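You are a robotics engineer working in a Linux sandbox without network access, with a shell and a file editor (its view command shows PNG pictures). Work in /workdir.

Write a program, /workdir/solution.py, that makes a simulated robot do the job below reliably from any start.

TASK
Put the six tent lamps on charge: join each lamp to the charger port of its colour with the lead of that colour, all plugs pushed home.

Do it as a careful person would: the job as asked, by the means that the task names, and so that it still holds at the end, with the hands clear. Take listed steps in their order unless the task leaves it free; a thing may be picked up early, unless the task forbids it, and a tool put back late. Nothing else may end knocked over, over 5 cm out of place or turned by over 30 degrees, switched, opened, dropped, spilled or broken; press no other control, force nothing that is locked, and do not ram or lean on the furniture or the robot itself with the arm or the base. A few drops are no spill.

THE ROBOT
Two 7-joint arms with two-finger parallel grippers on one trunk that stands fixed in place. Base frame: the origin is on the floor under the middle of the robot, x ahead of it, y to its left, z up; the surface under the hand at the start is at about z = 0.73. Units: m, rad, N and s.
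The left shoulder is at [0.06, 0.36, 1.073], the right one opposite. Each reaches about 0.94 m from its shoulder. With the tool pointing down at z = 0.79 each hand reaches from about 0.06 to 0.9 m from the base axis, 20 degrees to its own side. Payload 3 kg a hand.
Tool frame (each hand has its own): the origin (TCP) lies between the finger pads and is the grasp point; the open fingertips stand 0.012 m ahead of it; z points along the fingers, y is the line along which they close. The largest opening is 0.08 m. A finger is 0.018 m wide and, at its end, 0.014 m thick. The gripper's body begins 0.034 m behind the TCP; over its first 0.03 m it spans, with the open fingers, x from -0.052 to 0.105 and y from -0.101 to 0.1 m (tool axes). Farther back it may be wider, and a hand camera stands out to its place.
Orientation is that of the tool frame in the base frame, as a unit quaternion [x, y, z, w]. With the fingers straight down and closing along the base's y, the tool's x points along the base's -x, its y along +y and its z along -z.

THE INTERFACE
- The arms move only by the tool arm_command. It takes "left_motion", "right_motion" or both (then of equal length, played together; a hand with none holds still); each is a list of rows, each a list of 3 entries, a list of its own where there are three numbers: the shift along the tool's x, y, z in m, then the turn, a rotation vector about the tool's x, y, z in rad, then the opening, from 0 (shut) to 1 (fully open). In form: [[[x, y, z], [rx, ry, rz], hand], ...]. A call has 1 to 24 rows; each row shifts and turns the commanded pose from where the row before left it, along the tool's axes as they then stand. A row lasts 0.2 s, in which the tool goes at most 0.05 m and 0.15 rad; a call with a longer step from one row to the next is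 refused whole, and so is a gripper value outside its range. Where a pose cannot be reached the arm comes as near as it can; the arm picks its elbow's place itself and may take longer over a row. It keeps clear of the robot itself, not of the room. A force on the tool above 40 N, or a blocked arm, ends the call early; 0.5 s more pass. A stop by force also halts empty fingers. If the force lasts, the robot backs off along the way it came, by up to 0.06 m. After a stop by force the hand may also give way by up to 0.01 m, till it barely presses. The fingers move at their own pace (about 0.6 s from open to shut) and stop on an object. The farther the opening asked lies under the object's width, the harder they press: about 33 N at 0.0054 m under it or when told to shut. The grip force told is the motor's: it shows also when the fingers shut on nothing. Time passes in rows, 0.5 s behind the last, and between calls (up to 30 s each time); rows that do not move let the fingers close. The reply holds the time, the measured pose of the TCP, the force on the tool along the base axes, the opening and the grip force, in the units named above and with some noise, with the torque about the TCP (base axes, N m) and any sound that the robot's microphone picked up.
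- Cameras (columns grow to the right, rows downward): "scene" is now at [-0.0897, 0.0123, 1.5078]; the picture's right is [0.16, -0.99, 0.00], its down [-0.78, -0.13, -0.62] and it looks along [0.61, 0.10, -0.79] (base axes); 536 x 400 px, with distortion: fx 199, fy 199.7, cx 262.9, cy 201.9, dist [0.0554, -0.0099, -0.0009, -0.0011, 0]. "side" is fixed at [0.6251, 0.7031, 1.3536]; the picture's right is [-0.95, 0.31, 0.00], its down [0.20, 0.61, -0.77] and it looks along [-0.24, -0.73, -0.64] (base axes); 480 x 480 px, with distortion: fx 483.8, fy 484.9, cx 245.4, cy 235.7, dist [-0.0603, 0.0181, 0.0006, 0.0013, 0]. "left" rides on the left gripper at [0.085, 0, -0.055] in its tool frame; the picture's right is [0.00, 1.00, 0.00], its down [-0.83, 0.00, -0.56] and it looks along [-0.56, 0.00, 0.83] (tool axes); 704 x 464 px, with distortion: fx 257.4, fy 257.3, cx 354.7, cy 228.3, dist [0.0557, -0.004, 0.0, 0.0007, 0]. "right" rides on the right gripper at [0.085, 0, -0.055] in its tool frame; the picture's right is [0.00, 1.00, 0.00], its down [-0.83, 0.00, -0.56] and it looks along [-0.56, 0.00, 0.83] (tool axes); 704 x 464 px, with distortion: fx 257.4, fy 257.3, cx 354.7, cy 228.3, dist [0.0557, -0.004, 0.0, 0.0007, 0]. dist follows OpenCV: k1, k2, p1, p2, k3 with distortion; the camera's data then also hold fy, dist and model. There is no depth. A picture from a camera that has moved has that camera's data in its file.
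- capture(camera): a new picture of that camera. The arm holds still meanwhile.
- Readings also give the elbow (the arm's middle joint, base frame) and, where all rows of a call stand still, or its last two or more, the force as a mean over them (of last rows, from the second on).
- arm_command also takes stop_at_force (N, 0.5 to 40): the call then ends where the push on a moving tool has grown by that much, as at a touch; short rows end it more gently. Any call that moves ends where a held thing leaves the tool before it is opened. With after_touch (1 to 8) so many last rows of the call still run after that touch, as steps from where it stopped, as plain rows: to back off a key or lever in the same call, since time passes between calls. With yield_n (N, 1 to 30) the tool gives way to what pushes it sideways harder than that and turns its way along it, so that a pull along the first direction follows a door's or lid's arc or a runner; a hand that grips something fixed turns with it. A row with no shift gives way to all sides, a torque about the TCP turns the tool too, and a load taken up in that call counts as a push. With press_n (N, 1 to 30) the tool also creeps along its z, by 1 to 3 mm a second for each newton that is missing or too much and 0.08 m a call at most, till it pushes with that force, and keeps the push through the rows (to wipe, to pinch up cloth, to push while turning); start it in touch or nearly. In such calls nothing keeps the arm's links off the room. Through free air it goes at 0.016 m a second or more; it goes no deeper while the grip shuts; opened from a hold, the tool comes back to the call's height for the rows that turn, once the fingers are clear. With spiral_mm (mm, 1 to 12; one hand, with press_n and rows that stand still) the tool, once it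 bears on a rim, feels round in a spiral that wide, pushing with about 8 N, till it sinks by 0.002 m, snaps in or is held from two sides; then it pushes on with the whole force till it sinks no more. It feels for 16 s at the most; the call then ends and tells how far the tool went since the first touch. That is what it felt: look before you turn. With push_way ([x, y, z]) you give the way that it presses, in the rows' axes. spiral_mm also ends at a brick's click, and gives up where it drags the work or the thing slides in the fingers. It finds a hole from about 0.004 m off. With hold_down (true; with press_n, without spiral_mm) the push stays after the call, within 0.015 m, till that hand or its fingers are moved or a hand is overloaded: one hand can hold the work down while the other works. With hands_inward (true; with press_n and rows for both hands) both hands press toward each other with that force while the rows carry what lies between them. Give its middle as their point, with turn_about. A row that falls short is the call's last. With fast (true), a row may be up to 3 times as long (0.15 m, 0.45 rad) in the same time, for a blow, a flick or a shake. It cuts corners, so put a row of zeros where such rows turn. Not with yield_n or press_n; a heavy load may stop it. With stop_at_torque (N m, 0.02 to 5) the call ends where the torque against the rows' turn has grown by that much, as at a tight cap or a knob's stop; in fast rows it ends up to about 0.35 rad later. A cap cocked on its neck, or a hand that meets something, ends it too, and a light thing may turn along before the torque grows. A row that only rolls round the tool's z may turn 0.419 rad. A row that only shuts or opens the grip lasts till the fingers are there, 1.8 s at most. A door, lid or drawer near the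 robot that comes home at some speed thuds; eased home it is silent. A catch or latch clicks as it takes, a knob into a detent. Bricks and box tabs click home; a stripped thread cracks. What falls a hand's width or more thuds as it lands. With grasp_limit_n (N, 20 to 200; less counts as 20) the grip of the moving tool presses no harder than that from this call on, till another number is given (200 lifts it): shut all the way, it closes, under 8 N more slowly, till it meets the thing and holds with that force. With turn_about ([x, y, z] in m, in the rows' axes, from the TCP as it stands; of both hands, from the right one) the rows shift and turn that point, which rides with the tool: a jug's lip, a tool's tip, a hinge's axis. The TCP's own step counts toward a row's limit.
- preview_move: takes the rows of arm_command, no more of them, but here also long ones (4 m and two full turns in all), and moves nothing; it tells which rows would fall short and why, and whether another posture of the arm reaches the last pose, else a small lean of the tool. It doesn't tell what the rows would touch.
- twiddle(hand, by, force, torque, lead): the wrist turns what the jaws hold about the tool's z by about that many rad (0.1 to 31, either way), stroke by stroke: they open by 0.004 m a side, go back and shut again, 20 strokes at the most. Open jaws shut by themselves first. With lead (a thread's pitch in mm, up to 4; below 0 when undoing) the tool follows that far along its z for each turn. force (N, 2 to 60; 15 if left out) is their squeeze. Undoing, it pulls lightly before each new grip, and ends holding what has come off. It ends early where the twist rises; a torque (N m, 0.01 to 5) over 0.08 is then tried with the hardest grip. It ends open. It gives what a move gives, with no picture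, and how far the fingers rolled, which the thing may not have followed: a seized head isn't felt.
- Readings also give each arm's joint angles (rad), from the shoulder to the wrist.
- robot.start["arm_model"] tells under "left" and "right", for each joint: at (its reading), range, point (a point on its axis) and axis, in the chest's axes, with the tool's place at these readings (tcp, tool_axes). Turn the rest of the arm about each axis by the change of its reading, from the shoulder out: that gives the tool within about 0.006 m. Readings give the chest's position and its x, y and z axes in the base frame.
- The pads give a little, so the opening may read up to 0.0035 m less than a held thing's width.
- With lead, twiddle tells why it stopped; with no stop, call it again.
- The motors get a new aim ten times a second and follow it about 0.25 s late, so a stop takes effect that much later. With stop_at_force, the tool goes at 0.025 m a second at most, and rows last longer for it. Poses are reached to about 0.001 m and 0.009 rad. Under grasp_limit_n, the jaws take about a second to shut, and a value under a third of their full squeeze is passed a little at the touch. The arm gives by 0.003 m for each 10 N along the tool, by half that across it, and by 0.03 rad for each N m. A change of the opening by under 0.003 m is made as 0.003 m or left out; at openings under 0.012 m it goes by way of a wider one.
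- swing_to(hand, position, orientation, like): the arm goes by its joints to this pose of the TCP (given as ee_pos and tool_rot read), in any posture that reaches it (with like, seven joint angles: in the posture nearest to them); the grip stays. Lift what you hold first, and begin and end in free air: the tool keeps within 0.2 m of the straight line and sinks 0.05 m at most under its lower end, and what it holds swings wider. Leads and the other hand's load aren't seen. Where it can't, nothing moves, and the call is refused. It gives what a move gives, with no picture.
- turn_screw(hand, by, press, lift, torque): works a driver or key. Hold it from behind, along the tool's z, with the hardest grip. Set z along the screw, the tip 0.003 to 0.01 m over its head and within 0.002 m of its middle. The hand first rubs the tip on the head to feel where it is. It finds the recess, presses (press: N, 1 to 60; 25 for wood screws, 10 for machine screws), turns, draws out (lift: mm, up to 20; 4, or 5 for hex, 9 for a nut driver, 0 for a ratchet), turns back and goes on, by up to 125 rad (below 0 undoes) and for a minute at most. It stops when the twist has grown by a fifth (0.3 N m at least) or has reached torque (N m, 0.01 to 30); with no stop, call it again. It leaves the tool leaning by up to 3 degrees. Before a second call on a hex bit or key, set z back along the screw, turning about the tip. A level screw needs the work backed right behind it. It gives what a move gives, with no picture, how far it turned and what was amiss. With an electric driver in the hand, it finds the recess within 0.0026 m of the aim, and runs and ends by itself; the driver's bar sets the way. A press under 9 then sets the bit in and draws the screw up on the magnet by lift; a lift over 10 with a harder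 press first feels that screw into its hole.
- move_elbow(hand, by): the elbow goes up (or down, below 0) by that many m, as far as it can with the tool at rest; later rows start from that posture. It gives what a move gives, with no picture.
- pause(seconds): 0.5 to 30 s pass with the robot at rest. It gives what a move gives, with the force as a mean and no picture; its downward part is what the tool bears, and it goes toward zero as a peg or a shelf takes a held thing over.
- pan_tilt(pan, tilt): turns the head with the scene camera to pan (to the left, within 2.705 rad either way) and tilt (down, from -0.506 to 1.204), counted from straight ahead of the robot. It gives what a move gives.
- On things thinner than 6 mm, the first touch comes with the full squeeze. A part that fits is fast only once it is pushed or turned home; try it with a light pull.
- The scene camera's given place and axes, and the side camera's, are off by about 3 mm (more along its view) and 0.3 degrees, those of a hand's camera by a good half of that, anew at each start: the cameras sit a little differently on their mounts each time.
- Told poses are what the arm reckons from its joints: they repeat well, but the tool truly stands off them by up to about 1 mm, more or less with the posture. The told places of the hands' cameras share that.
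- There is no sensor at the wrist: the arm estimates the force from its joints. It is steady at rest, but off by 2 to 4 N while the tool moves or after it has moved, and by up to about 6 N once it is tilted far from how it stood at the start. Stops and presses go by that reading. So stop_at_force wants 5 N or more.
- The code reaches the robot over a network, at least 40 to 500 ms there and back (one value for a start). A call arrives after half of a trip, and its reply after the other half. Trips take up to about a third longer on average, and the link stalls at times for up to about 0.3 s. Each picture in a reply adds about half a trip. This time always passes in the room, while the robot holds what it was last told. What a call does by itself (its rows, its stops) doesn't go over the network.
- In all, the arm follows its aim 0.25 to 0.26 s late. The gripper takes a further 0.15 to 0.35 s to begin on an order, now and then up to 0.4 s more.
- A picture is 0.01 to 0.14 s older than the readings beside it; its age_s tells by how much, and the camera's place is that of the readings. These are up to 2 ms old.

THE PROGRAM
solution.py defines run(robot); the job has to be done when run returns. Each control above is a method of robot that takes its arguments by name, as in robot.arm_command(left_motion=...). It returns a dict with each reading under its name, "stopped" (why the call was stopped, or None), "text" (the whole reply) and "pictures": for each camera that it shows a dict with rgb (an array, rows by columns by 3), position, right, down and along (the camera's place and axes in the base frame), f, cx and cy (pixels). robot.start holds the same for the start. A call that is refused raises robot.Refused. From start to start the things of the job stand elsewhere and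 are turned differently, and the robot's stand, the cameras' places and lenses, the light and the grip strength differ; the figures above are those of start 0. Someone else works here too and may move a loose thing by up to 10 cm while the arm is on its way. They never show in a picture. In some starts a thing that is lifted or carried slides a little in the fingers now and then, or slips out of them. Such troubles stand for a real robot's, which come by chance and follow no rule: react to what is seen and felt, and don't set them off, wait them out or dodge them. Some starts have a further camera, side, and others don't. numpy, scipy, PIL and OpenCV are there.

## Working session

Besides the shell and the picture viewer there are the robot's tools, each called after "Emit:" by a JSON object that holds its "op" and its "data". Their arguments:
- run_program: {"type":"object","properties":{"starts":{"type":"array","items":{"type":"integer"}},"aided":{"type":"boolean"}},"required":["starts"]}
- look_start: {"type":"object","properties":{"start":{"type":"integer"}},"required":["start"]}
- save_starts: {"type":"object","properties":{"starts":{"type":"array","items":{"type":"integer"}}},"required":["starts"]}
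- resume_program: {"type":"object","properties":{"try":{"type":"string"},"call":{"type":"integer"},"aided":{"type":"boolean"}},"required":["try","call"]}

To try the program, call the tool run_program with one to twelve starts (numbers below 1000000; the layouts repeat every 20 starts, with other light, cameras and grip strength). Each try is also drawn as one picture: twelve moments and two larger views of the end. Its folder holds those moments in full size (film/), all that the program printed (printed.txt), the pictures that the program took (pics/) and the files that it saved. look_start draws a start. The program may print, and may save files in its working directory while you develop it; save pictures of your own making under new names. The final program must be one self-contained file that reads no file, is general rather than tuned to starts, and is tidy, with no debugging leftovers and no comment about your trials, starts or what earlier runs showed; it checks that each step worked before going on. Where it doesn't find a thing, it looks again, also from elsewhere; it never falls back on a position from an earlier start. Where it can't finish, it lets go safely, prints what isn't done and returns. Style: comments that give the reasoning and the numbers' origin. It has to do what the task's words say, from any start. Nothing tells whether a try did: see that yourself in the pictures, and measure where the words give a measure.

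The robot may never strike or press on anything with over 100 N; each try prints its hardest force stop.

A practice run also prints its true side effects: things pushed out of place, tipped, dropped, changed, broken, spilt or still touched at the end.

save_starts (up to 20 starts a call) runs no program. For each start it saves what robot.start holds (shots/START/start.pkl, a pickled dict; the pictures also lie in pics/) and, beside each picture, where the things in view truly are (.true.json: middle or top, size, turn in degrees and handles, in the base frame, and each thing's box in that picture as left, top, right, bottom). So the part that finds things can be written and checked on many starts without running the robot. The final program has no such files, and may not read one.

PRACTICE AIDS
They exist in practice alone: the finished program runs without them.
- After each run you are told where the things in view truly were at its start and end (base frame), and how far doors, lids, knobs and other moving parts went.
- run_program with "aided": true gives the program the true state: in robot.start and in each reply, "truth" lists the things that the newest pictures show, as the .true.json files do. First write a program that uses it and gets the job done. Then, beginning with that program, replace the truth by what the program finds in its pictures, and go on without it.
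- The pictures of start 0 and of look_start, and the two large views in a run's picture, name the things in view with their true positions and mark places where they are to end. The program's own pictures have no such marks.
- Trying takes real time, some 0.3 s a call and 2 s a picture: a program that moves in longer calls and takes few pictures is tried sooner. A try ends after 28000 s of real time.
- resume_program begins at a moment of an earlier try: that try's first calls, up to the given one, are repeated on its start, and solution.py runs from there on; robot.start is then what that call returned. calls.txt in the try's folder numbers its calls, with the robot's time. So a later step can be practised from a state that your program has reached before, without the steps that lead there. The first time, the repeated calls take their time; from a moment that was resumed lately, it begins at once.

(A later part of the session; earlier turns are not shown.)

```bash
cd /workdir && cat src/d_table.py src/e_rig.py dev/debug.py dev/exp1.py
```

```text
# ------------------------------------------------------------------------ the charger and lamps

class Block:
    """An upright box on the table, round a point: so far in front, behind and to each side."""

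    def __init__(self, origin, yaw, front, back, half, top):
        self.origin, self.top = np.append(origin[:2], 0), top
        self.rows = turned(UP * yaw).T
        self.low, self.high = np.array([-front, -half, TABLE]), np.array([back, half, top])

    def corners(self, spare=0.0):
        return self.origin + box_corners(*zip(self.low - spare, self.high + spare)) @ self.rows

    def gap(self, points):
        """Distance of points from the box, below zero inside it."""
        local = (points - self.origin) @ self.rows.T
        out = np.maximum(self.low - local, local - self.high)
        return np.linalg.norm(np.maximum(out, 0), axis=-1) + np.minimum(out.max(-1), 0)


def row_yaw(holes):
    """The direction square to the line of ports, away from the robot."""
    ports = np.array([point for (kind, _), point in holes.items() if kind == 'port'])
    return -np.arctan(np.polyfit(ports[:, 1], ports[:, 0], 1)[0])


def row_blocks(holes, filled):
    """The charger, the lamps in their racks, and the plugs that stand in them."""
    ports = np.array([point for (kind, _), point in holes.items() if kind == 'port'])
    blocks = [Block(ports.mean(0), row_yaw(holes), 0.029, 0.075, 0.12, FACE['port'])]
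    for key, point in holes.items():
        if key[0] == 'lamp':
            blocks += [Block(point, 0, 0.029, 0.029, 0.029, FACE['lamp']),
                       Block(point, 0, 0.042, 0.042, 0.046, TABLE + 0.022)]
        if key in filled:
            blocks.append(Block(point, 0, 0.007, 0.007, 0.007, point[2] + 0.04))
    return blocks


def table_outline(views, point):
    """Corners of as much of the table as the views show: the grey surface round this point."""
    plan = Plan(point - [0.45, 0.95, 0], point + [0.45, 0.95, 0], 0.002)
    wood = np.zeros(plan.shape, np.uint8)
    for view in views:
        rgb, seen = view.warp(plan.points(TABLE))
        relative = cv2.GaussianBlur(rgb, (0, 0), 1.0) / table_grey(view)
        high, low = relative.max(-1), relative.min(-1)
        wood |= seen & (high - low < 0.13 * high) & (low > 0.62) & (high < 1.45)
    wood = cv2.morphologyEx(wood, cv2.MORPH_OPEN, np.ones((5, 5), np.uint8))
    wood = cv2.morphologyEx(wood, cv2.MORPH_CLOSE, np.ones((9, 9), np.uint8))
    parts, _ = ndimage.label(cv2.morphologyEx(wood, cv2.MORPH_OPEN, np.ones((21, 21), np.uint8)))
    largest = np.bincount(parts[parts > 0]).argmax()
    inner = ndimage.binary_erosion(parts == largest, iterations=2)
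    return plan.place(cv2.convexHull(np.argwhere(inner).astype(np.int32))[:, 0])


# ----------------------------------------------------------------------------- leads on the table

# A plug, along its axis from the middle of its body: pin, body (13 mm square), strain relief.
PIN_TIP, BODY, RELIEF, PLUG_HALF = 0.023, 0.0138, 0.024, 0.0065
LYING = TABLE + PLUG_HALF
CABLE_LENGTH = 0.43


class TableMap:
    """What lies on the table, from one or more views, drawn at the height of a lying plug's axis."""

    def __init__(self, views, blocks, outline, plan):
        self.plan = plan
        points = plan.points(LYING)
        inside = np.zeros(plan.shape, np.uint8)
        cv2.fillConvexPoly(inside, plan.index(outline)[:, ::-1].round().astype(np.int32), 1)
        best = np.full(plan.shape, np.inf)
        self.layers = {colour: np.zeros(plan.shape, np.float32) for colour in COLOURS}
        self.eye = np.zeros(plan.shape + (3,), np.float32)
        self.rgb = np.zeros(plan.shape + (3,), np.float32)
        for view in views:
            clear = view.clear.copy()
            for block in blocks:
                view.hide(block.corners(0.002), clear)
            rgb, seen = view.warp(points, clear)
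            sight = points - view.position
            cost = np.linalg.norm(sight, axis=-1) ** 2 / -sight[..., 2]
            seen &= (inside > 0) & (cost < 0.8)
            if not seen.any():
                continue
            grey = table_grey(view)
            # Shading and vignetting change slowly. The upper quartile over 0.1 m follows them,
            # and neither the leads nor their shadows.
            bright = (rgb / grey).min(-1)
            skip = round(0.005 / plan.cell)
            coarse = np.where(seen, bright, np.median(bright[seen]))[::skip, ::skip]
            light = cv2.resize(ndimage.percentile_filter(coarse, 72, size=21), plan.shape[::-1]).clip(0.5)
            use = seen & (cost < best)
            for colour, layer in paint_layers(rgb, grey, light).items():
                self.layers[colour][use] = layer[use]
            best[use], self.eye[use], self.rgb[use] = cost[use], view.position, rgb[use]
        self.seen = np.isfinite(best)

    def plug_misfit(self, colour, spot, eye):
        """Seen minus expected outline of a plug at spot = (x, y, direction of its pin)."""
        u, v = np.mgrid[-0.029:0.0281:0.001, -0.012:0.0121:0.001]
        along, across = heading(spot[2])[:2], heading(spot[2] + np.pi / 2)[:2]
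        # Seen at a slant, the body's sides add to its outline, evenly about its middle.
        slant = (spot[:2] - eye[:2]) / (eye[2] - LYING)
        sideways, endways = abs(slant @ across), abs(slant @ along)
        round_gain = np.hypot(1, sideways)
        half = 0.0035 * (1 + sideways) + 0.003 * round_gain

        def bar(low, high, width):
            return np.prod([ramp(d, -0.0012, 0.0012) for d in (u - low, high - u, width - abs(v))], axis=0)

        shape = np.maximum.reduce([bar(-BODY - 0.005 * endways, BODY + 0.004 * endways, half),
                                   bar(-RELIEF, 0, (0.0045 + 0.13 * (u + BODY)) * round_gain),
                                   bar(-0.04, 0, 0.002 * round_gain)])
        pin = bar(BODY - 0.002, PIN_TIP, 0.0023 * round_gain) * (1 - shape)
        points = spot[:2] + u[..., None] * along + v[..., None] * across
        own = self.plan.sample(self.layers[colour], points)
        white = own if colour == 'white' else self.plan.sample(self.layers['white'], points)
        other = sum(self.plan.sample(self.layers[c], points) for c in PAINT if c != colour) + white * (colour != 'white')
        misfit = (own - shape - (pin if colour == 'white' else 0)) * (1 - 0.6 * shape * np.minimum(other, 1))
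        return np.append(misfit, 0.7 * pin * (1 - white)) / np.sqrt((shape ** 2).sum())

    def plugs(self, colour, count):
        """The best fits of a lying plug of this colour, at most count of them."""
        cell = self.plan.cell
        thick = cv2.GaussianBlur(self.layers[colour], (0, 0), 0.0055 / cell)
        size = 2 * int(0.005 / cell) + 1
        peaks = np.argwhere((thick > 0.5) & (thick == cv2.dilate(thick, np.ones((size, size), np.uint8))))
        fits = []
        for index in sorted(peaks, key=lambda i: -thick[tuple(i)])[:8]:
            eye, start = self.eye[tuple(index)], self.plan.place(index)
            if not self.seen[tuple(index)]:
                continue
            yaw = min(np.arange(24) * np.pi / 12,
                      key=lambda a: (self.plug_misfit(colour, np.append(start, a), eye) ** 2).sum())
            for guess in (yaw, yaw + np.pi):
                scale = np.array([0.001, 0.001, 0.07])
                origin = np.append(start, guess) - 10 * scale
                fit = optimize.least_squares(lambda x: self.plug_misfit(colour, origin + x * scale, eye),
                                             np.full(3, 10.0), diff_step=0.03, xtol=2e-3, ftol=1e-3, max_nfev=20)
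                x, y, angle = origin + fit.x * scale
                fits.append(Record(colour=colour, point=np.array([x, y, LYING]), yaw=wrapped(angle),
                                   quality=1 - 2 * fit.cost))
        found = []
        for plug in sorted(fits, key=lambda p: -p.quality):
            if plug.quality > 0.55 and all(np.linalg.norm(plug.point - p.point) > 0.0115 for p in found):
                found.append(plug)
        return found[:count]


# ---------------------------------------------------------------------------------- the robot

SIDE = {'left': 1, 'right': -1}
OTHER = {'left': 'right', 'right': 'left'}
FULL_OPENING = 0.08

# The hand as spheres (x, y, z, radius) in the tool frame: the edges of the palm, the box on its
# back, the camera and the wrist.
HAND_BODY = np.array(
    [(x * s, y, z, 0.0) for y in np.linspace(-0.1, 0.1, 21) for s in (1, -1)
     for x, z in ((0.018, -0.034), (0.03, -0.055), (0.032, -0.08), (0.032, -0.1))]
    + [(-0.052, y, z, 0.0) for y in (-0.017, 0.017) for z in (-0.046, -0.07, -0.1)]
    + [(*CAMERA, 0.024), (0, 0, -0.13, 0.048), (0, 0, -0.17, 0.05), (0, 0, -0.22, 0.06)])


def hand_gap(pose, blocks, opening=0.02):
    """The least distance between the hand at this pose and the blocks."""
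    fingers = [(0, s * (opening / 2 + 0.007), z, 0.011) for s in (1, -1) for z in (0.004, -0.015)]
    body = np.r_[HAND_BODY, fingers]
    points = pose[:3] + body[:, :3] @ axes(pose).T
    return min((block.gap(points) - body[:, 3]).min() for block in blocks)


def camera_pose(place, yaw, pitch):
    """The pose that puts the hand's camera at this place."""
    pose = pose_at(place, yaw, pitch)
    return shifted(pose, -axes(pose) @ CAMERA)


class Rig:
    """Absolute poses on top of the robot's relative rows."""

    def __init__(self, robot):
        self.robot, self.reading = robot, robot.start
        self.aim = {hand: np.zeros(6) for hand in SIDE}
        self.aim = {hand: self.pose(hand) for hand in SIDE}
        self.opening = {hand: FULL_OPENING for hand in SIDE}
        self.mount = {hand: np.zeros(6) for hand in SIDE}

    def pose(self, hand):
        """The measured pose, with the yaw on the same turn as the aim's."""
        yaw, roll, pitch = (Rotation.from_quat(self.reading[hand + '_tool_rot'])
                            * Rotation.from_matrix(DOWN)).as_euler('ZXY')
        return pose_at(self.reading[hand + '_ee_pos'], self.aim[hand][3] + wrapped(yaw - self.aim[hand][3]), pitch, roll)

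    def width(self, hand):
        return self.reading[hand + '_grip_width']

    def row(self, hand, first, last):
        frame = axes(first)
        return [((last - first)[:3] @ frame).tolist(),
                Rotation.from_matrix(frame.T @ axes(last)).as_rotvec().tolist(),
                float(self.opening[hand] / FULL_OPENING)]

    def steps(self, hand, way, step=0.045, turn=0.14):
        poses = [self.aim[hand]]
        for pose in way:
            poses += blend(poses[-1], pose, step, turn)
        return poses

    def play(self, tracks, **options):
        """Run lists of poses, one row apart. False if something stopped a hand on its way."""
        length = max(map(len, tracks.values()))
        tracks = {hand: poses + poses[-1:] * (length - len(poses)) for hand, poses in tracks.items()}
        for at in range(0, length - 1, 24):
            parts = {hand: poses[at:at + 25] for hand, poses in tracks.items()}
            self.reading = self.robot.arm_command(
                **{hand + '_motion': [self.row(hand, a, b) for a, b in zip(poses, poses[1:])]
                   for hand, poses in parts.items()}, **options)
            self.aim.update({hand: poses[-1] for hand, poses in parts.items()})
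            # Rows count from the commanded pose, which the robot resets where it is held up.
            short = [hand for hand in parts if self.reading['stopped'] or f'{hand} hand out of reach' in self.reading['text']]
            self.aim.update({hand: self.pose(hand) for hand in short})
            if short:
                return False
        return True

    def move(self, hand, *way, step=0.045, turn=0.14, **options):
        return self.play({hand: self.steps(hand, way, step, turn)}, **options)

    def move_both(self, ways):
        return self.play({hand: self.steps(hand, way) for hand, way in ways.items()})

    def grip(self, hand, opening):
        self.opening[hand] = opening
        self.play({hand: [self.aim[hand]] * 2})
        return self.width(hand)

    def reaches(self, hand, *way):
        poses = self.steps(hand, way, 0.3, 0.7)
        try:
            reply = self.robot.preview_move(**{hand + '_motion': [self.row(hand, a, b) for a, b in zip(poses, poses[1:])]})
        except self.robot.Refused:
            return False
        return f'{hand} hand would fall short' not in reply

    def look(self, hand):
        pose = self.pose(hand)
        view = View(self.robot.capture(camera=hand)['pictures'][hand], hand, pose[:3], axes(pose), self.width(hand))
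        view.remount(self.mount[hand])
        return view


# ==== development logging (not part of the final program)
import builtins, pickle, time as _time
np.set_printoptions(precision=4, suppress=True, linewidth=200)
_T0 = _time.time()
def log(*a):
    with open('log.txt', 'a') as f: builtins.print(*a, file=f)
def deg(p): return f'[{p[0]:.4f} {p[1]:.4f} {p[2]:.4f} | {p[3]/DEG:.0f} {p[4]/DEG:.0f} {p[5]/DEG:.0f}]'
_play = Rig.play
_calls = [0]
class Spy:
    def __init__(s, r): s._r = r; s.start = r.start; s.Refused = r.Refused
    def __getattr__(s, n):
        def f(**k):
            _calls[0] += 1
            return getattr(s._r, n)(**k)
        return f
def _logged(self, tracks, **o):
    ok = _play(self, tracks, **o); r = self.reading
    ex = [l[:150] for l in r['text'].split('\n') if not l.startswith(('time', 'left_', 'right_', 'chest', 'head', 'left joints', 'right joints', 'stops'))]
    for h in tracks:
        log(f"   #{_calls[0]} t={r['time']:.0f}/{_time.time()-_T0:.0f} {h[0]} {deg(self.pose(h))} e{((self.pose(h)-tracks[h][-1])[:3]*1000).round(1)} F{r[h+'_ft_force']} w{self.width(h)} el{np.round(r[h+'_elbow'],2)}", o or '', ex or '')
    return ok
Rig.play = _logged
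_look = Rig.look
def _looked(self, hand):
    v = _look(self, hand); v.number = _calls[0]
    pickle.dump(dict(v.__dict__, rgb=v.rgb.astype(np.uint8), clear=None, mount=self.mount[hand]), open(f'v{_calls[0]:04d}.pkl', 'wb'))
    return v
Rig.look = _looked
def run(robot):
    robot=Spy(robot);rig=Rig(robot)
    rig.move_both({h:[camera_pose([0.6,0.2*s,1.13],0,18*DEG)] for h,s in SIDE.items()})
    V=[rig.look(h) for h in SIDE];S=[(v,k,p) for v in V for k,p in find_holes(v).items()]
    holes,_=adjust(S);c=np.mean([p for k,p in holes.items() if k[0]=='port'],0)
    rig.opening={h:0.02 for h in SIDE}
    rig.move_both({h:[camera_pose([c[0]-0.01,c[1]+0.17*s,1.04],70*DEG*s,30*DEG)] for h,s in SIDE.items()})
    V+=[rig.look(h) for h in SIDE]
    def survey():
        rig.opening={h:0.02 for h in SIDE}
        rig.move_both({h:[shifted(rig.aim[h],[0,0,max(0,0.96-rig.aim[h][2])]),camera_pose([c[0]-0.06,c[1]+0.2*s,1.05],0,32*DEG)] for h,s in SIDE.items()})
        return [rig.look(h) for h in SIDE]
    V+=survey()
    S=[(v,k,p) for v in V for k,p in find_holes(v).items()];holes,rig.mount=adjust(S);log(len(S),holes,rig.mount)
    c=np.mean(list(holes.values()),0);out=table_outline(V,c);blocks=row_blocks(holes,())
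    def tmap(V): return TableMap(V,blocks,out,Plan(c-[.3,.6,0],c+[0,.6,0]))
    def side(): robot.capture(camera='side')
    def pick(h,plug):
        o=OTHER[h];s=SIDE[h]
        def gp(plug):
            yaw=s*(wrapped(s*(plug.yaw+np.pi)+20*DEG)-20*DEG)
            return pose_at([*(plug.point-0.004*heading(plug.yaw))[:2],0.746],yaw,45*DEG)
        g=gp(plug);a=shifted(g,-0.036*heading(plug.yaw)+0.055*UP);log('gap',hand_gap(g,blocks))
        rig.move_both({o:[pose_at([0.4,-0.55*s,1.1],0,20*DEG)],h:[shifted(a,0.12*UP),a]})
        M=TableMap([rig.look(h)],blocks,out,Plan(plug.point-0.07,plug.point+0.07,0.0005))
        p=min(M.plugs(plug.colour,2),key=lambda p:np.linalg.norm(p.point-plug.point));log('refined',p,p.point-plug.point)
        g=gp(p);rig.move(h,shifted(g,0.013*UP-0.005*heading(p.yaw)));rig.move(h,g,step=0.004,stop_at_force=8)
        rig.grip(h,0);m=rig.pose(h);tip=(p.point+PIN_TIP*heading(p.yaw)-m[:3])@axes(m);tip[1]=0;log('tip',tip)
        return g,tip
    def at(hole,tip,up,yaw=0):
        p=pose_at(hole+up*UP,yaw,-45*DEG);return shifted(p,-axes(p)@tip)
    def insert(h,hole,tip):
        rig.move(h,at(hole,tip,0.055));rig.look(h);side()
        rig.move(h,at(hole,tip,0.003),step=0.02);rig.look(h)
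        rig.play({h:[rig.aim[h]]*3},press_n=20,spiral_mm=5,push_way=[.707,0,.707]);m=rig.pose(h);log('home',m[:3]+axes(m)@tip-hole)
        rig.grip(h,0.024);rig.move(h,shifted(m,[-0.06,0,0.02]));rig.look(h);side()
    for colour,h1,h2,ang in (('green','right','left',-140),('yellow','left','left',140)):
        M=tmap(V[-2:]);plug=min(M.plugs(colour,2),key=lambda p:p.point[0])
        g,tip=pick(h1,plug);h=h1
        port=holes['port',colour];L=port+0.27*heading(ang*DEG)
        rig.move(h,shifted(g,0.1*UP));rig.look(h);side()
        rig.move(h,pose_at([L[0],L[1],1.24],g[3],30*DEG),step=0.03);side();robot.capture(camera='scene')
        rig.move(h,pose_at([L[0],L[1],1.2],g[3],30*DEG),step=0.01);side()
        rig.move(h,pose_at([*(L+0.5*(port-L))[:2],1.04],g[3]/2,0),step=0.03);side()
        insert(h,port,tip)
        V=survey();M=tmap(V);P=M.plugs(colour,1);log('L',L,ang,P)
        h=h2;g,tip=pick(h,P[0]);lamp=holes['lamp',colour];mid=(lamp+port)/2
        rig.move(h,shifted(g,0.1*UP),pose_at([mid[0]-0.05,mid[1],1.12],0,0));side()
        rig.move(h,pose_at([mid[0]+0.12,mid[1],1.08],0,-30*DEG),at(lamp+[0.12,0,0],tip,0.08),step=0.03);side()
        insert(h,lamp,tip)
        V=survey();side()
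```

```bash
cd /workdir && cat dev/kin.py dev/lib.py dev/base.py dev/exp2.py dev/t4.py dev/t5.py dev/show.py dev/pk.py dev/mont.py; ls runs; cat runs/010_start0/log.txt | cut -c1-260
```

```text
import pickle,numpy as np
from scipy.spatial.transform import Rotation as Rot
from base import *
class Kin:
    def __init__(s,m,chest=np.array([0,0,1.073])):
        s.at=np.array(m['at']);s.lo,s.hi=np.array(m['range']).T
        s.pt=np.array(m['point'])+chest;s.ax=np.array(m['axis']);s.ax/=np.linalg.norm(s.ax,axis=1)[:,None]
        s.tcp=np.array(m['tcp'])+chest;s.R=Rot.from_matrix(np.array(m['tool_axes']).T).as_matrix()
        s.Kx=np.array([[[0,-a[2],a[1]],[a[2],0,-a[0]],[-a[1],a[0],0]] for a in s.ax]);s.K2=s.Kx@s.Kx
    def fk(s,q):
        d=q-s.at;Rs=np.eye(3)+np.sin(d)[:,None,None]*s.Kx+(1-np.cos(d))[:,None,None]*s.K2
        R=np.eye(3);t=np.zeros(3);P=np.zeros((7,3));A=np.zeros((7,3))
        for i in range(7):
            P[i]=R@s.pt[i]+t;A[i]=R@s.ax[i];R=R@Rs[i];t=P[i]-R@s.pt[i]
        return R@s.tcp+t,R@s.R,P,A
    def ik(s,p,R,q,it=60,margin=0.0):
        q=q.copy()
        for k in range(it):
            x,Q,P,A=s.fk(q)
            e=np.r_[p-x,0.3*Rot.from_matrix(R@Q.T).as_rotvec()]
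            J=np.r_[np.cross(A,x-P).T,0.3*A.T]
            Ji=J.T@np.linalg.inv(J@J.T+1e-4*np.eye(6))
            g=np.exp(-(q-s.lo)/0.25)-np.exp(-(s.hi-q)/0.25)
            dq=Ji@e+(np.eye(7)-Ji@J)@g*(0.5 if k<it-8 else 0)
            dq*=min(1,0.3/np.abs(dq).max()); q=np.clip(q+dq,s.lo,s.hi)
        return q,np.linalg.norm(e),np.minimum(q-s.lo,s.hi-q).min(),P
S=pickle.load(open('/workdir/shots/0/start.pkl','rb'))
KIN={h:Kin(S['arm_model'][h]) for h in('left','right')}
if __name__=='__main__':
    for h in ('left','right'):
        k=KIN[h];q0=np.array([0.2,0,0.1,2.3,0,0.8,0.3]) 
        print(h,'insert B')
        for x in (0.57,0.65,0.78):
          for y in (-0.35,-0.15,0,0.15,0.35,0.48):
            o=[]
            for yaw in (-40,-20,0,20,40):
                q,e,m,P=k.ik(np.array([x,y,0.82]),Rz(yaw)@Ry(-45)@DOWN,q0)
                o.append(f'{m:5.2f}({P[3,2]:.2f})' if e<1e-3 else '     -     ')
            print(x,f'{y:5.2f}',*o)
        print(h,'pick B; yaw of the tip direction')
        sg=1 if h=='left' else -1
        for x in (0.33,0.45,0.6,0.7):
          for y in (-0.15,0.05,0.25):
            o=[]
            for yaw in (0,30,60,90,120,150,180,210,240,270,300,330):
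                q1=q0.copy();q1[6]=0.3*sg+np.radians(((180-sg*yaw+180+45)%360)-180-45)
                q,e,m,P=k.ik(np.array([x,y*sg,0.745]),Rz(180-sg*yaw)@Ry(45)@DOWN,np.clip(q1,k.lo,k.hi))
                o.append(f'{m:5.2f}' if e<1e-3 else '  -  ')
            print(x,f'{y*sg:5.2f}',*o)
import glob,pickle,sys,os,json
sys.path.insert(0,'/workdir/dev')
for _f in sorted(glob.glob('/workdir/src/[a-y]_*.py')): exec(compile(open(_f).read(),_f,'exec'))
from mont import mont
np.set_printoptions(precision=4,suppress=True,linewidth=200)
def pkview(f):
    p=pickle.load(open(f,'rb'));v=View(p,p['hand'],np.array(p['tcp']),Rotation.from_quat(p['quat']).as_matrix(),p['width']);v.truth=p.get('truth');return v
def save(ims,cols=1,name='a',sc=1):
    ims=[np.clip(i,0,255).astype(np.uint8) for i in ims];ims=[(i[:,:,::-1] if i.ndim==3 else np.dstack([i]*3)) for i in ims]
    m=mont(ims,cols)
    if sc!=1: m=cv2.resize(m,None,fx=sc,fy=sc,interpolation=cv2.INTER_AREA if sc<1 else cv2.INTER_CUBIC)
    cv2.imwrite(f'/workdir/dev/{name}.png',m)
RUNS=sorted(glob.glob('/workdir/runs/008_*'),key=lambda s:int(s.split('start')[1]))
def truth_plugs(run):
    s=int(run.split('start')[1].split('/')[0])%20;T={}
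    for c in ['scene','left','right','side']:
        for t in json.load(open(f'/workdir/shots/{s}/pics/000_{c}.true.json'))['things']:
            if 'plug' in t['name']: T[tuple(t['centre'])]=t['name'].split()[0]
    return [(c,np.array(p)) for p,c in T.items()]
import time, pickle, numpy as np, cv2
from scipy.spatial.transform import Rotation as Rot
np.set_printoptions(precision=4,suppress=True,linewidth=200)
DOWN=np.array([[-1.,0,0],[0,1,0],[0,0,-1]])
def rv(v): return Rot.from_rotvec(v).as_matrix()
def Rz(a): return rv([0,0,np.radians(a)])
def Ry(a): return rv([0,np.radians(a),0])
def Rx(a): return rv([np.radians(a),0,0])
class Bot:
    def __init__(s,robot):
        s.r=robot; s.last=robot.start; s.grip={h:min(1,s.last[h+'_grip_width']/0.08) for h in('left','right')}; s.n=0; s.cmd={h:s.pose(h) for h in ('left','right')}
    def pose(s,h): return np.array(s.last[h+'_ee_pos']),Rot.from_quat(s.last[h+'_tool_rot']).as_matrix()
    def call(s,name,**k):
        t=time.time(); r=getattr(s.r,name)(**k)
        if 'left_ee_pos' in r: s.last=r
        ex=[l for l in r['text'].split('\n') if not l.startswith(('time','left_','right_','chest','head','left joints','right joints','stops'))]
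        if name!='capture': print(f'[{name} {time.time()-t:.1f}s t={r.get("time")}] stopped={r.get("stopped")} {ex}')
        return r
    def rows(s,h,way,g=None,step=0.045,turn=0.14):
        p,R=s.cmd[h]; out=[]
        if g is not None: s.grip[h]=g
        for q,Q in way:
            q=np.array(q,float); w=Rot.from_matrix(R.T@Q).as_rotvec()
            n=max(1,int(np.ceil(max(np.linalg.norm(q-p)/step,np.linalg.norm(w)/turn))))
            d=(q-p)/n
            for i in range(n):
                out.append([(R.T@d).tolist(),(w/n).tolist(),float(s.grip[h])]); R=R@rv(w/n)
            p=q
        s.cmd[h]=(p,R)
        return out
    def go(s,h,p,R,g=None,step=0.045,turn=0.14,**k):
        rows=s.rows(h,[(p,R)],g,step,turn)
        for i in range(0,len(rows),24):
            r=s.call('arm_command',**{h+'_motion':rows[i:i+24]},**k)
            if r['stopped']: break
        if r['stopped'] or 'press_n' in k: s.cmd[h]=s.pose(h)
        q,Q=s.pose(h); print('  ',h,'at',q,'err',q-p,Rot.from_matrix(Q@R.T).as_rotvec(),'F',r[h+'_ft_force'],'w',r[h+'_grip_width'],r[h+'_grasp_force'])
        return r
    def cap(s,c,name=None):
        r=s.call('capture',camera=c); s.n+=1
        pickle.dump(r,open(f'cap_{name or s.n}.pkl','wb'))
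        return r['pictures'][c]
def lookat(cam,target,up=(0,0,1)):
    # tool pose that puts the hand camera at cam looking at target
    a=np.array(target,float)-cam;a/=np.linalg.norm(a)
    d=np.array(up,float);d=d-a*(a@d);d/=np.linalg.norm(d);r=np.cross(d,a)
    C=np.array([[0,1,0],[-.8262,0,-.5634],[-.5634,0,.8262]])
    R=np.array([r,d,a]).T@C
    return np.array(cam)-R@[0.085,0,-0.055],R
import builtins
def print(*a):
    with open('log.txt','a') as f: builtins.print(*a,file=f)
def run(robot):
    robot=Spy(robot);rig=Rig(robot);h='left';rig.opening[h]=0
    tip=np.array([0.0125,0,0.0255])
    def at(hole,up,yaw=0):
        p=pose_at(hole+up*UP,yaw*DEG,-45*DEG);return shifted(p,-axes(p)@tip)
    g=rig.aim[h]
    for x in (0.575,0.63,0.68):
      for y in (0.17,0.27,0.34,0.41,0.47):
        lamp=np.array([x,y,0.824]);mid=lamp-[0,0.1,0];o=''
        for pre in (None,60,-60):
          for psi in (-55,-40,-25,-10,0,10,25,40):
            q=psi if pre is None else pre
            o+='.' if rig.reaches(h,shifted(g,0.1*UP),pose_at([mid[0]-0.05,mid[1],1.1],0,0),at(lamp+[0.1,0,0],0.1,q),at(lamp,0.055,q),at(lamp,0.055,psi),at(lamp,-0.012,psi)) else 'x'
          o+='  '
        log(x,y,o)
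from lib import *
import time
def calib(r):
    S=[];V={}
    for n in ('p1','p2','p3','p4','p5'):
        for h in ('left','right'):
            v=V[n+h[0]]=pkview(r+f'/{n}_{h}.pkl')
            if n<'p4': S+=[(v,k,p) for k,p in find_holes(v).items()]
    holes,m=adjust(S)
    for v in V.values(): v.remount(m[v.hand])
    return V,holes
def draw(M,plugs):
    im=M.rgb.astype(np.uint8).copy()
    for p in plugs:
        a=heading(p.yaw);b=heading(p.yaw+np.pi/2)
        P=M.plan.index([p.point+a*u+b*v for u,v in ((-BODY,.0065),(BODY,.0065),(PIN_TIP,0),(BODY,-.0065),(-BODY,-.0065))])[:,::-1]
        cv2.polylines(im,[P.round().astype(np.int32)],True,(255,0,255),1)
    return im
def labels(M):
    cols=dict(red=(255,0,0),orange=(255,128,0),yellow=(255,255,0),green=(0,200,0),blue=(40,80,255),white=(255,255,255))
    return sum(M.layers[c][...,None]*cols[c] for c in COLOURS)+M.seen[...,None]*40
if __name__=='__main__':
  ims=[]
  for r in RUNS:
    V,holes=calib(r);c=np.mean(list(holes.values()),0);t=time.time()
    out=table_outline([V[k] for k in ('p1l','p1r','p2l','p2r')],c)
    M=TableMap([V['p2l'],V['p2r']],row_blocks(holes,()),out,Plan(c-[.31,.42,0],c+[-.02,.42,0]));t1=time.time()-t
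    P=[p for col in COLOURS for p in M.plugs(col,3)];T=truth_plugs(r)
    E=np.array([min((p.point-q for p in P if p.colour==col),key=np.linalg.norm,default=np.ones(3)) for col,q in T])[:,:2]*1000
    print(r[-7:],len(holes),'table',(out.min(0)-c[:2]).round(3),(out.max(0)-c[:2]).round(3),len(P),E.mean(0).round(1),np.abs(E).max(0).round(1),' '.join(f'{p.colour[0]}{p.quality:.2f}' for p in P),f'{t1:.1f} {time.time()-t:.1f}s')
    ims+=[draw(M,P),labels(M)]
  save(ims[:12],2);save(ims[12:],2,'b')
from kin import *
import builtins
k=KIN['left'];rng=np.random.default_rng(0)
for x in (0.56,0.62):
  for y in (0.17,0.3,0.45):
    for psi in (-20,0,20):
        p=np.array([x,y,0.838]);R=Rz(psi)@Ry(-45)@DOWN;S=[]
        for i in range(25):
            q0=np.array([rng.uniform(-1.5,1.5),rng.uniform(-.3,1.2),rng.uniform(-1.5,1.5),2.4,rng.uniform(-2.5,2.5),0.5,0]);q0[6]=0.3-q0[4]
            q,e,m,P=k.ik(p,R,np.clip(q0,k.lo,k.hi),80)
            if e<1e-3 and not any(np.abs(q-s[1]).max()<0.6 for s in S): S.append((m,q,P[3],P[5]))
        S.sort(key=lambda s:-s[0])
        builtins.print(x,y,psi,*[f'| m{m:.2f} q{q.round(1)} el{E.round(2)} wz{W[2]:.2f}' for m,q,E,W in S[:2]])
import sys,glob,cv2,os
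from mont import mont
run=glob.glob('/workdir/runs/%03d_*'%int(sys.argv[1]))[0]
cols=int(sys.argv[2]);sc=float(sys.argv[3])
fs=[f for f in sorted(glob.glob(run+'/pics/*.png')) if '/000_' not in f]
if len(sys.argv)>4:
    sel=[]
    for a in sys.argv[4:]:
        if ':' in a: sel+=fs[slice(*[int(x) if x else None for x in a.split(':')])]
        else: sel+=[f for f in fs if int(os.path.basename(f).split('_')[0])==int(a)]
    fs=sel
ims=[]
for f in fs:
    i=cv2.resize(cv2.imread(f),None,fx=sc,fy=sc,interpolation=cv2.INTER_AREA);cv2.putText(i,os.path.basename(f)[:-4],(3,14),0,0.5,(255,0,255),1);ims.append(i)
cv2.imwrite('/workdir/dev/a.png',mont(ims,cols));print(len(fs))
import pickle,glob,cv2,numpy as np,sys
from mont import mont
def pk(f): return pickle.load(open(f,'rb'))
def bgr(p): return p['rgb'][:,:,::-1].copy()
if __name__=='__main__':
    cols=int(sys.argv[1]);sc=float(sys.argv[2]);ims=[]
    for g in sys.argv[3:]:
        for f in sorted(glob.glob('/workdir/runs/'+g+'.pkl')):
            i=cv2.resize(bgr(pk(f)),None,fx=sc,fy=sc,interpolation=cv2.INTER_AREA);cv2.putText(i,f.split('runs/')[1][4:-4],(3,14),0,0.5,(255,0,255),1);ims.append(i)
    cv2.imwrite('/workdir/dev/a.png',mont(ims,cols))
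import pickle,cv2,numpy as np,sys
def mont(ims,cols):
    h=max(i.shape[0] for i in ims);w=max(i.shape[1] for i in ims)
    rows=(len(ims)+cols-1)//cols
    M=np.zeros((rows*h,cols*w,3),np.uint8)
    for k,i in enumerate(ims): M[k//cols*h:k//cols*h+i.shape[0],k%cols*w:k%cols*w+i.shape[1]]=i
    return M
if __name__=='__main__':
  for c in ['left','right','scene','side']:
   for g in range(4):
    ims=[]
    for s in range(g*6,min(20,g*6+6)):
        P=pickle.load(open(f'shots/{s}/start.pkl','rb'))['pictures']
        if c in P:
            i=P[c]['rgb'][:,:,::-1].copy();cv2.putText(i,str(s),(5,25),0,0.8,(0,255,255),2);ims.append(i)
    if ims: cv2.imwrite(f'dev/m_{c}_{g}.png',mont(ims,2))
002_start0
003_start0
004_start0
005_start0
005_start20
006_start0
007_start0
008_start1
008_start10
008_start11
008_start12
008_start18
008_start19
008_start2
008_start3
008_start4
008_start5
008_start6
008_start9
009_start0
010_start0
011_start0
   #1 t=2/2 l [0.6636 0.1998 1.0513 | -0 18 -0] e[-0.2 -0.2 -0.1] F[-0.9, 2.4, -1.4] w0.08 el[0.27 0.32 1.32]  
   #1 t=2/2 r [0.6633 -0.2003 1.0515 | -0 18 0] e[-0.5 -0.3  0.1] F[0.7, -3.5, -1.5] w0.08 el[ 0.27 -0.31  1.32]  
   #4 t=6/10 l [0.6376 0.3064 0.9498 | 70 30 0] e[-0.1 -0.8 -0.1] F[-1.1, 0.7, 0.2] w0.0204 el[0.25 0.36 1.34]  
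   #4 t=6/10 r [0.6373 -0.1194 0.9499 | -70 30 -0] e[-0.4  0.   0. ] F[-0.5, -1.7, 0.5] w0.0199 el[ 0.25 -0.31  1.33]  
   #7 t=10/16 l [0.6155 0.2928 0.9585 | 0 32 0] e[ 0.6 -1.1  0.2] F[0.9, 2.4, -2.0] w0.0204 el[0.28 0.34 1.31]  
   #7 t=10/16 r [0.6147 -0.1064 0.9583 | 0 32 -0] e[-0.2 -0.3 -0. ] F[1.8, -1.7, -1.1] w0.0199 el[ 0.3  -0.28  1.28]  
41 {('lamp', 'blue'): array([ 0.631 , -0.0688,  0.824 ]), ('lamp', 'green'): array([0.6302, 0.2676, 0.824 ]), ('lamp', 'orange'): array([ 0.6313, -0.1408,  0.824 ]), ('lamp', 'red'): array([0.6302, 0.4113, 0.824 ]), ('lamp', 'white'): array([ 0.6309, -0.2116, 
gap 0.11556748444664539
   #10 t=16/24 l [0.4000 0.5497 1.1001 | 0 20 0] e[ 0.  -0.3  0.1] F[0.5, 0.5, -1.2] w0.0204 el[0.04 0.37 1.4 ]  
   #10 t=16/24 r [0.3835 0.0541 0.8011 | -93 45 0] e[ 0.5 -0.1  0.1] F[-1.3, -2.4, -0.5] w0.0199 el[ 0.23 -0.23  1.32]  
refined namespace(colour='green', point=array([0.3854, 0.0965, 0.7365]), yaw=np.float64(1.4805867398825798), quality=np.float64(0.9575044129446966)) [0.0002 0.0024 0.    ]
   #12 t=17/27 r [0.3853 0.0875 0.7587 | -95 45 -0] e[ 0.7 -0.1 -0.3] F[-0.4, -0.4, 0.9] w0.0199 el[ 0.25 -0.2   1.28]  
   #13 t=19/29 r [0.3848 0.0929 0.7461 | -95 45 -0] e[-0.3  0.3  0.1] F[-1.7, -2.1, 1.2] w0.0199 el[ 0.25 -0.19  1.27] {'stop_at_force': 8} 
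   #14 t=20/30 r [0.3856 0.0932 0.7456 | -95 45 -0] e[ 0.5  0.6 -0.4] F[-1.7, -2.3, 1.1] w0.0124 el[ 0.25 -0.19  1.27]  
tip [0.0122 0.     0.025 ]
   #15 t=21/34 r [0.3850 0.0924 0.8461 | -95 45 -0] e[-0.1 -0.2  0.1] F[-1.0, -1.7, -0.4] w0.0124 el[ 0.21 -0.23  1.33]  
   #18 t=25/47 r [0.4294 0.0094 1.2396 | -95 30 0] e[ 0.5 -0.  -0.4] F[0.3, -1.1, -1.0] w0.0124 el[ 0.01 -0.34  1.4 ]  
   #21 t=27/56 r [0.4292 0.0099 1.2000 | -95 30 0] e[0.3 0.5 0. ] F[-1.2, -2.6, 0.4] w0.0124 el[ 0.02 -0.34  1.4 ]  
   #23 t=29/64 r [0.5329 0.0965 1.0403 | -48 -0 0] e[0.6 0.3 0.3] F[0.0, -1.3, -0.8] w0.0124 el[ 0.22 -0.26  1.34]  
   #25 t=32/74 r [0.6272 0.1832 0.8803 | 0 -45 -0] e[ 0.5  0.2 -0. ] F[-2.3, 0.5, -1.3] w0.0124 el[ 0.26 -0.16  1.23]  
   #28 t=34/84 r [0.6275 0.1830 0.8288 | 0 -45 -0] e[ 0.8 -0.   0.5] F[-2.8, -0.4, -0.6] w0.0124 el[ 0.27 -0.15  1.2 ]  
   #30 t=38/111 r [0.6261 0.1837 0.8164 | -0 -47 -0] e[ -0.6   0.7 -11.9] F[-1.9, -0.7, 2.0] w0.0124 el[ 0.27 -0.14  1.19] {'press_n': 20, 'spiral_mm': 5, 'push_way': [0.707, 0, 0.707]} ['the right tool went since the first touch: [-0.0007, 0.0002, -0.0073]', 
home [ 0.0002  0.0005 -0.0087]
   #31 t=39/113 r [0.6261 0.1836 0.8162 | -0 -47 -0] e[ 0.  -0.1 -0.2] F[-1.3, -0.2, 0.2] w0.0244 el[ 0.27 -0.14  1.19]  
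   #32 t=40/115 r [0.5670 0.1830 0.8360 | -0 -47 -0] e[ 0.9 -0.7 -0.4] F[-1.6, -1.5, 0.2] w0.0244 el[ 0.24 -0.14  1.24]  
   #35 t=44/119 l [0.6144 0.2964 0.9578 | -0 32 0] e[-0.2  0.1 -0.5] F[-0.5, 2.4, -1.6] w0.0204 el[0.28 0.34 1.31]  
   #35 t=44/119 r [0.6153 -0.1036 0.9578 | 0 32 0] e[ 0.7  0.1 -0.5] F[2.0, -1.8, -1.1] w0.0204 el[ 0.32 -0.31  1.27]  
L [0.4289 0.0094 0.799 ] -140 [namespace(colour='green', point=array([ 0.4487, -0.0062,  0.7365]), yaw=np.float64(-2.957971243855013), quality=np.float64(0.9271659943334557))]
gap 0.02191752597187864
   #38 t=48/130 r [0.4004 -0.5502 1.0994 | 0 20 0] e[ 0.4 -0.2 -0.6] F[0.4, -1.6, -1.2] w0.0204 el[ 0.05 -0.35  1.4 ]  
   #38 t=48/130 l [0.4884 0.0013 0.8003 | 11 45 0] e[ 0.4  0.2 -0.7] F[0.9, 2.1, -0.8] w0.0204 el[0.32 0.25 1.24]  
refined namespace(colour='green', point=array([ 0.448 , -0.0058,  0.7365]), yaw=np.float64(-2.9135008176572725), quality=np.float64(0.9457952213566413)) [-0.0007  0.0004  0.    ]
   #40 t=49/133 l [0.4579 -0.0029 0.7582 | 13 45 0] e[ 1.1  0.9 -0.8] F[0.5, 2.1, -0.7] w0.0204 el[0.32 0.24 1.23]  
   #41 t=51/138 l [0.4527 -0.0043 0.7454 | 13 45 0] e[ 0.8  0.6 -0.6] F[0.9, 2.3, -0.5] w0.0204 el[0.32 0.24 1.22] {'stop_at_force': 8} 
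   #42 t=52/143 l [0.4526 -0.0045 0.7455 | 13 45 0] e[ 0.7  0.4 -0.5] F[1.0, 2.7, -0.3] w0.0124 el[0.32 0.24 1.22]  
tip [0.0133 0.     0.026 ]
   #43 t=55/155 l [0.5835 0.2260 1.1196 | 0 -0 0] e[ 0.5  0.7 -0.4] F[-0.8, 0.0, -1.3] w0.0124 el[0.12 0.34 1.39]  
   #45 t=58/171 l [0.7414 0.2672 0.9317 | 0 -45 0] e[ 0.1 -0.4 -0.1] F[0.1, 1.5, 1.8] w0.0124 el[0.27 0.27 1.31]  
   #47 t=60/177 l [0.6211 0.2682 0.9069 | 0 -45 0] e[-0.2  0.6  0.1] F[0.8, 1.5, 2.5] w0.0124 el[0.22 0.23 1.33]  
   #50 t=62/185 l [0.6222 0.2669 0.8701 | 0 -45 -0] e[ 0.9 -0.7 15.3] F[-0.2, 1.4, 2.8] w0.0124 el[0.25 0.25 1.31]  ['left hand out of reach, approached as far as the arm can: row 3 (row 3: joint 6 at its end (1 is at the shoulder); short by 0.014 m and 0.0 ra
   #52 t=74/214 l [0.6224 0.2671 0.8666 | 0 -45 0] e[ 0.2  0.2 -3.5] F[-0.3, 1.5, 2.4] w0.0124 el[0.25 0.25 1.31] {'press_n': 20, 'spiral_mm': 5, 'push_way': [0.707, 0, 0.707]} ['left hand out of reach, approached as far as the arm can: row 2 (row 2: joint 6 a
home [ 0.0009 -0.0003  0.0147]
   #53 t=76/220 l [0.6223 0.2668 0.8666 | 0 -45 0] e[-0.1 -0.3  0. ] F[-0.5, 1.4, 1.9] w0.0244 el[0.25 0.24 1.31]  
   #54 t=76/222 l [0.6223 0.2668 0.8665 | 0 -44 0] e[ 59.9  -0.3 -20.1] F[-0.3, 1.2, 1.9] w0.0244 el[0.25 0.24 1.31]  ['left hand out of reach, approached as far as the arm can: row 1 (row 1: joint 6 at its end (1 is at the shoulder); short by 0.032 m and 0.0 
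   #57 t=80/229 l [0.6136 0.2960 0.9587 | 0 32 -0] e[-1.  -0.3  0.4] F[0.8, 1.6, -1.1] w0.0204 el[0.28 0.26 1.3 ]  
   #57 t=80/229 r [0.6154 -0.1034 0.9566 | 0 32 0] e[ 0.8  0.3 -1.7] F[3.4, -2.6, -2.1] w0.0204 el[ 0.32 -0.31  1.27]  
gap 0.1082750117685969
   #61 t=85/240 r [0.4005 -0.5501 1.0992 | 0 20 0] e[ 0.5 -0.1 -0.8] F[1.9, -2.5, -0.7] w0.0204 el[ 0.05 -0.35  1.4 ]  
   #61 t=85/240 l [0.3807 0.2215 0.8013 | 104 45 -0] e[-0.7 -0.3  0.3] F[-0.8, 2.0, 1.5] w0.0204 el[0.18 0.28 1.37]  
refined namespace(colour='yellow', point=array([0.3903, 0.1831, 0.7365]), yaw=np.float64(-1.3187762328833017), quality=np.float64(0.9428982146364339)) [-0.0005  0.0001  0.    ]
   #63 t=87/244 l [0.3874 0.1920 0.7591 | 104 45 0] e[-0.7  0.2  0.1] F[-0.6, 2.2, 0.6] w0.0204 el[0.2  0.21 1.33]  
   #64 t=88/245 l [0.3893 0.1865 0.7463 | 104 45 0] e[-0.  -0.4  0.3] F[-0.6, 1.2, 2.0] w0.0204 el[0.21 0.2  1.31] {'stop_at_force': 8} 
   #65 t=89/247 l [0.3891 0.1865 0.7463 | 105 45 -0] e[-0.2 -0.4  0.3] F[-0.3, 1.4, 1.6] w0.0124 el[0.21 0.2  1.32]  
tip [0.0118 0.     0.0258]
   #66 t=90/252 l [0.3898 0.1864 0.8456 | 105 45 0] e[ 0.5 -0.5 -0.4] F[-0.6, 1.5, -0.1] w0.0124 el[0.14 0.32 1.39]  
   #69 t=94/276 l [0.4255 0.2490 1.2405 | 104 30 0] e[0.1 0.4 0.5] F[-0.1, 2.0, -0.3] w0.0124 el[-0.07  0.42  1.36]  
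   #72 t=96/283 l [0.4253 0.2488 1.2002 | 104 30 -0] e[-0.1  0.2  0.2] F[1.1, 1.1, 1.2] w0.0124 el[-0.07  0.42  1.36]  
   #74 t=99/292 l [0.5283 0.1612 1.0410 | 52 0 -0] e[-0.5 -0.6  1. ] F[-0.1, 0.8, -1.1] w0.0124 el[0.11 0.34 1.4 ]  
   #76 t=102/307 l [0.6225 0.0744 0.8813 | 0 -45 0] e[ 0.2 -0.7  0.7] F[-0.7, 2.5, 2.1] w0.0124 el[0.16 0.12 1.26]  
   #79 t=104/315 l [0.6228 0.0747 0.8289 | 0 -45 0] e[ 0.5 -0.4  0.3] F[-0.4, 2.1, 2.8] w0.0124 el[0.17 0.09 1.22]  
   #81 t=112/348 l [0.6203 0.0765 0.8210 | 1 -46 -1] e[-2.   1.4 -7.6] F[0.7, 1.2, 3.4] w0.0124 el[0.17 0.08 1.2 ] {'press_n': 20, 'spiral_mm': 5, 'push_way': [0.707, 0, 0.707]} ['the left tool went since the first touch: [-0.0018, 0.001, -0.003]', 'stopped in
home [-0.0015  0.0011 -0.0044]
   #82 t=114/351 l [0.6203 0.0766 0.8209 | 1 -46 -1] e[ 0.   0.1 -0.1] F[0.4, 1.8, 3.2] w0.0244 el[0.17 0.08 1.21]  
   #83 t=115/352 l [0.5611 0.0765 0.8410 | 1 -46 -1] e[0.8 0.  0. ] F[0.4, 1.9, 1.8] w0.0244 el[0.12 0.08 1.23]  
   #86 t=118/360 l [0.6140 0.2966 0.9576 | 0 32 -0] e[-0.6  0.3 -0.7] F[0.9, 2.1, -2.1] w0.0204 el[0.28 0.27 1.3 ]  
   #86 t=118/360 r [0.6145 -0.1032 0.9572 | -0 32 -0] e[-0.1  0.5 -1.1] F[1.1, -1.7, -2.1] w0.0204 el[ 0.31 -0.31  1.27]  
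L [0.4254 0.2486 0.799 ] 140 [namespace(colour='yellow', point=array([0.4437, 0.3478, 0.7365]), yaw=np.float64(2.621790265631441), quality=np.float64(0.9026997110734409))]
gap 0.015237774914021923
   #89 t=123/371 r [0.4012 -0.5493 1.0986 | 0 20 -0] e[ 1.2  0.7 -1.4] F[0.8, -2.1, -1.4] w0.0204 el[ 0.05 -0.35  1.4 ]  
   #89 t=123/371 l [0.4781 0.3282 0.7999 | -30 45 -0] e[-0.3  0.3 -1.1] F[0.7, 3.2, -2.2] w0.0204 el[0.27 0.23 1.29]  
refined namespace(colour='yellow', point=array([0.4439, 0.348 , 0.7365]), yaw=np.float64(2.6247610374061106), quality=np.float64(0.9548320203689257)) [0.0003 0.0002 0.    ]
   #91 t=124/373 l [0.4518 0.3440 0.7585 | -30 45 -0] e[ 0.1  0.5 -0.5] F[1.5, 2.6, -1.1] w0.0204 el[0.28 0.23 1.28]  
   #92 t=126/376 l [0.4477 0.3459 0.7450 | -30 45 -0] e[ 0.3 -0.1 -1. ] F[1.8, 1.7, 0.5] w0.0202 el[0.28 0.22 1.27] {'stop_at_force': 8} 
   #93 t=127/379 l [0.4476 0.3463 0.7450 | -30 45 -0] e[ 0.2  0.3 -1. ] F[2.0, 2.4, -1.0] w0.0124 el[0.28 0.22 1.27]  
tip [0.0132 0.     0.0251]
   #94 t=130/391 l [0.5816 0.2093 1.1195 | -0 -0 0] e[ 0.4  2.1 -0.5] F[0.4, 0.8, -1.0] w0.0124 el[0.13 0.35 1.39]  
   #96 t=134/407 l [0.7418 0.3402 0.9305 | -0 -45 -0] e[ 0.   0.9 -0.6] F[0.1, 2.2, 3.2] w0.0124 el[0.28 0.35 1.31]  
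   #98 t=136/419 l [0.6219 0.3410 0.9050 | -0 -45 -0] e[ 0.1  1.7 -1.1] F[1.0, 0.7, 1.8] w0.0124 el[0.24 0.37 1.34]  
   #101 t=137/429 l [0.6223 0.3408 0.8910 | -0 -45 -0] e[ 0.5  1.5 36.9] F[0.4, 0.4, 2.1] w0.0124 el[0.26 0.34 1.34]  ['left hand out of reach, approached as far as the arm can: row 1 (row 1: joint 6 at its end (1 is at the shoulder); short by 0.003 m and 0.0 
   #103 t=150/456 l [0.6229 0.3410 0.8861 | -0 -44 -0] e[ 0.6  0.2 -4.9] F[-0.2, 0.6, 2.1] w0.0124 el[0.26 0.34 1.33] {'press_n': 20, 'spiral_mm': 5, 'push_way': [0.707, 0, 0.707]} ['left hand out of reach, approached as far as the arm can: row 2 (row 2: joint
home [0.0009 0.0016 0.0349]
   #104 t=151/460 l [0.6229 0.3409 0.8861 | -0 -44 -0] e[ 0.  -0.1  0. ] F[-0.2, 0.6, 1.9] w0.0244 el[0.26 0.34 1.33]  
   #105 t=152/464 l [0.6229 0.3410 0.8860 | -0 -44 -0] e[ 60.    0.  -20.1] F[-0.3, 0.5, 2.0] w0.0244 el[0.26 0.34 1.33]  ['left hand out of reach, approached as far as the arm can: row 1 (row 1: joint 6 at its end (1 is at the shoulder); short by 0.032 m and 
   #108 t=156/481 l [0.6150 0.2957 0.9581 | 0 32 0] e[ 0.4 -0.6 -0.2] F[1.3, 1.6, -1.6] w0.0204 el[0.28 0.29 1.31]  
   #108 t=156/481 r [0.6154 -0.1047 0.9578 | 0 32 0] e[ 0.8 -1.  -0.5] F[2.8, -1.9, -2.3] w0.0204 el[ 0.31 -0.31  1.27]  
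```

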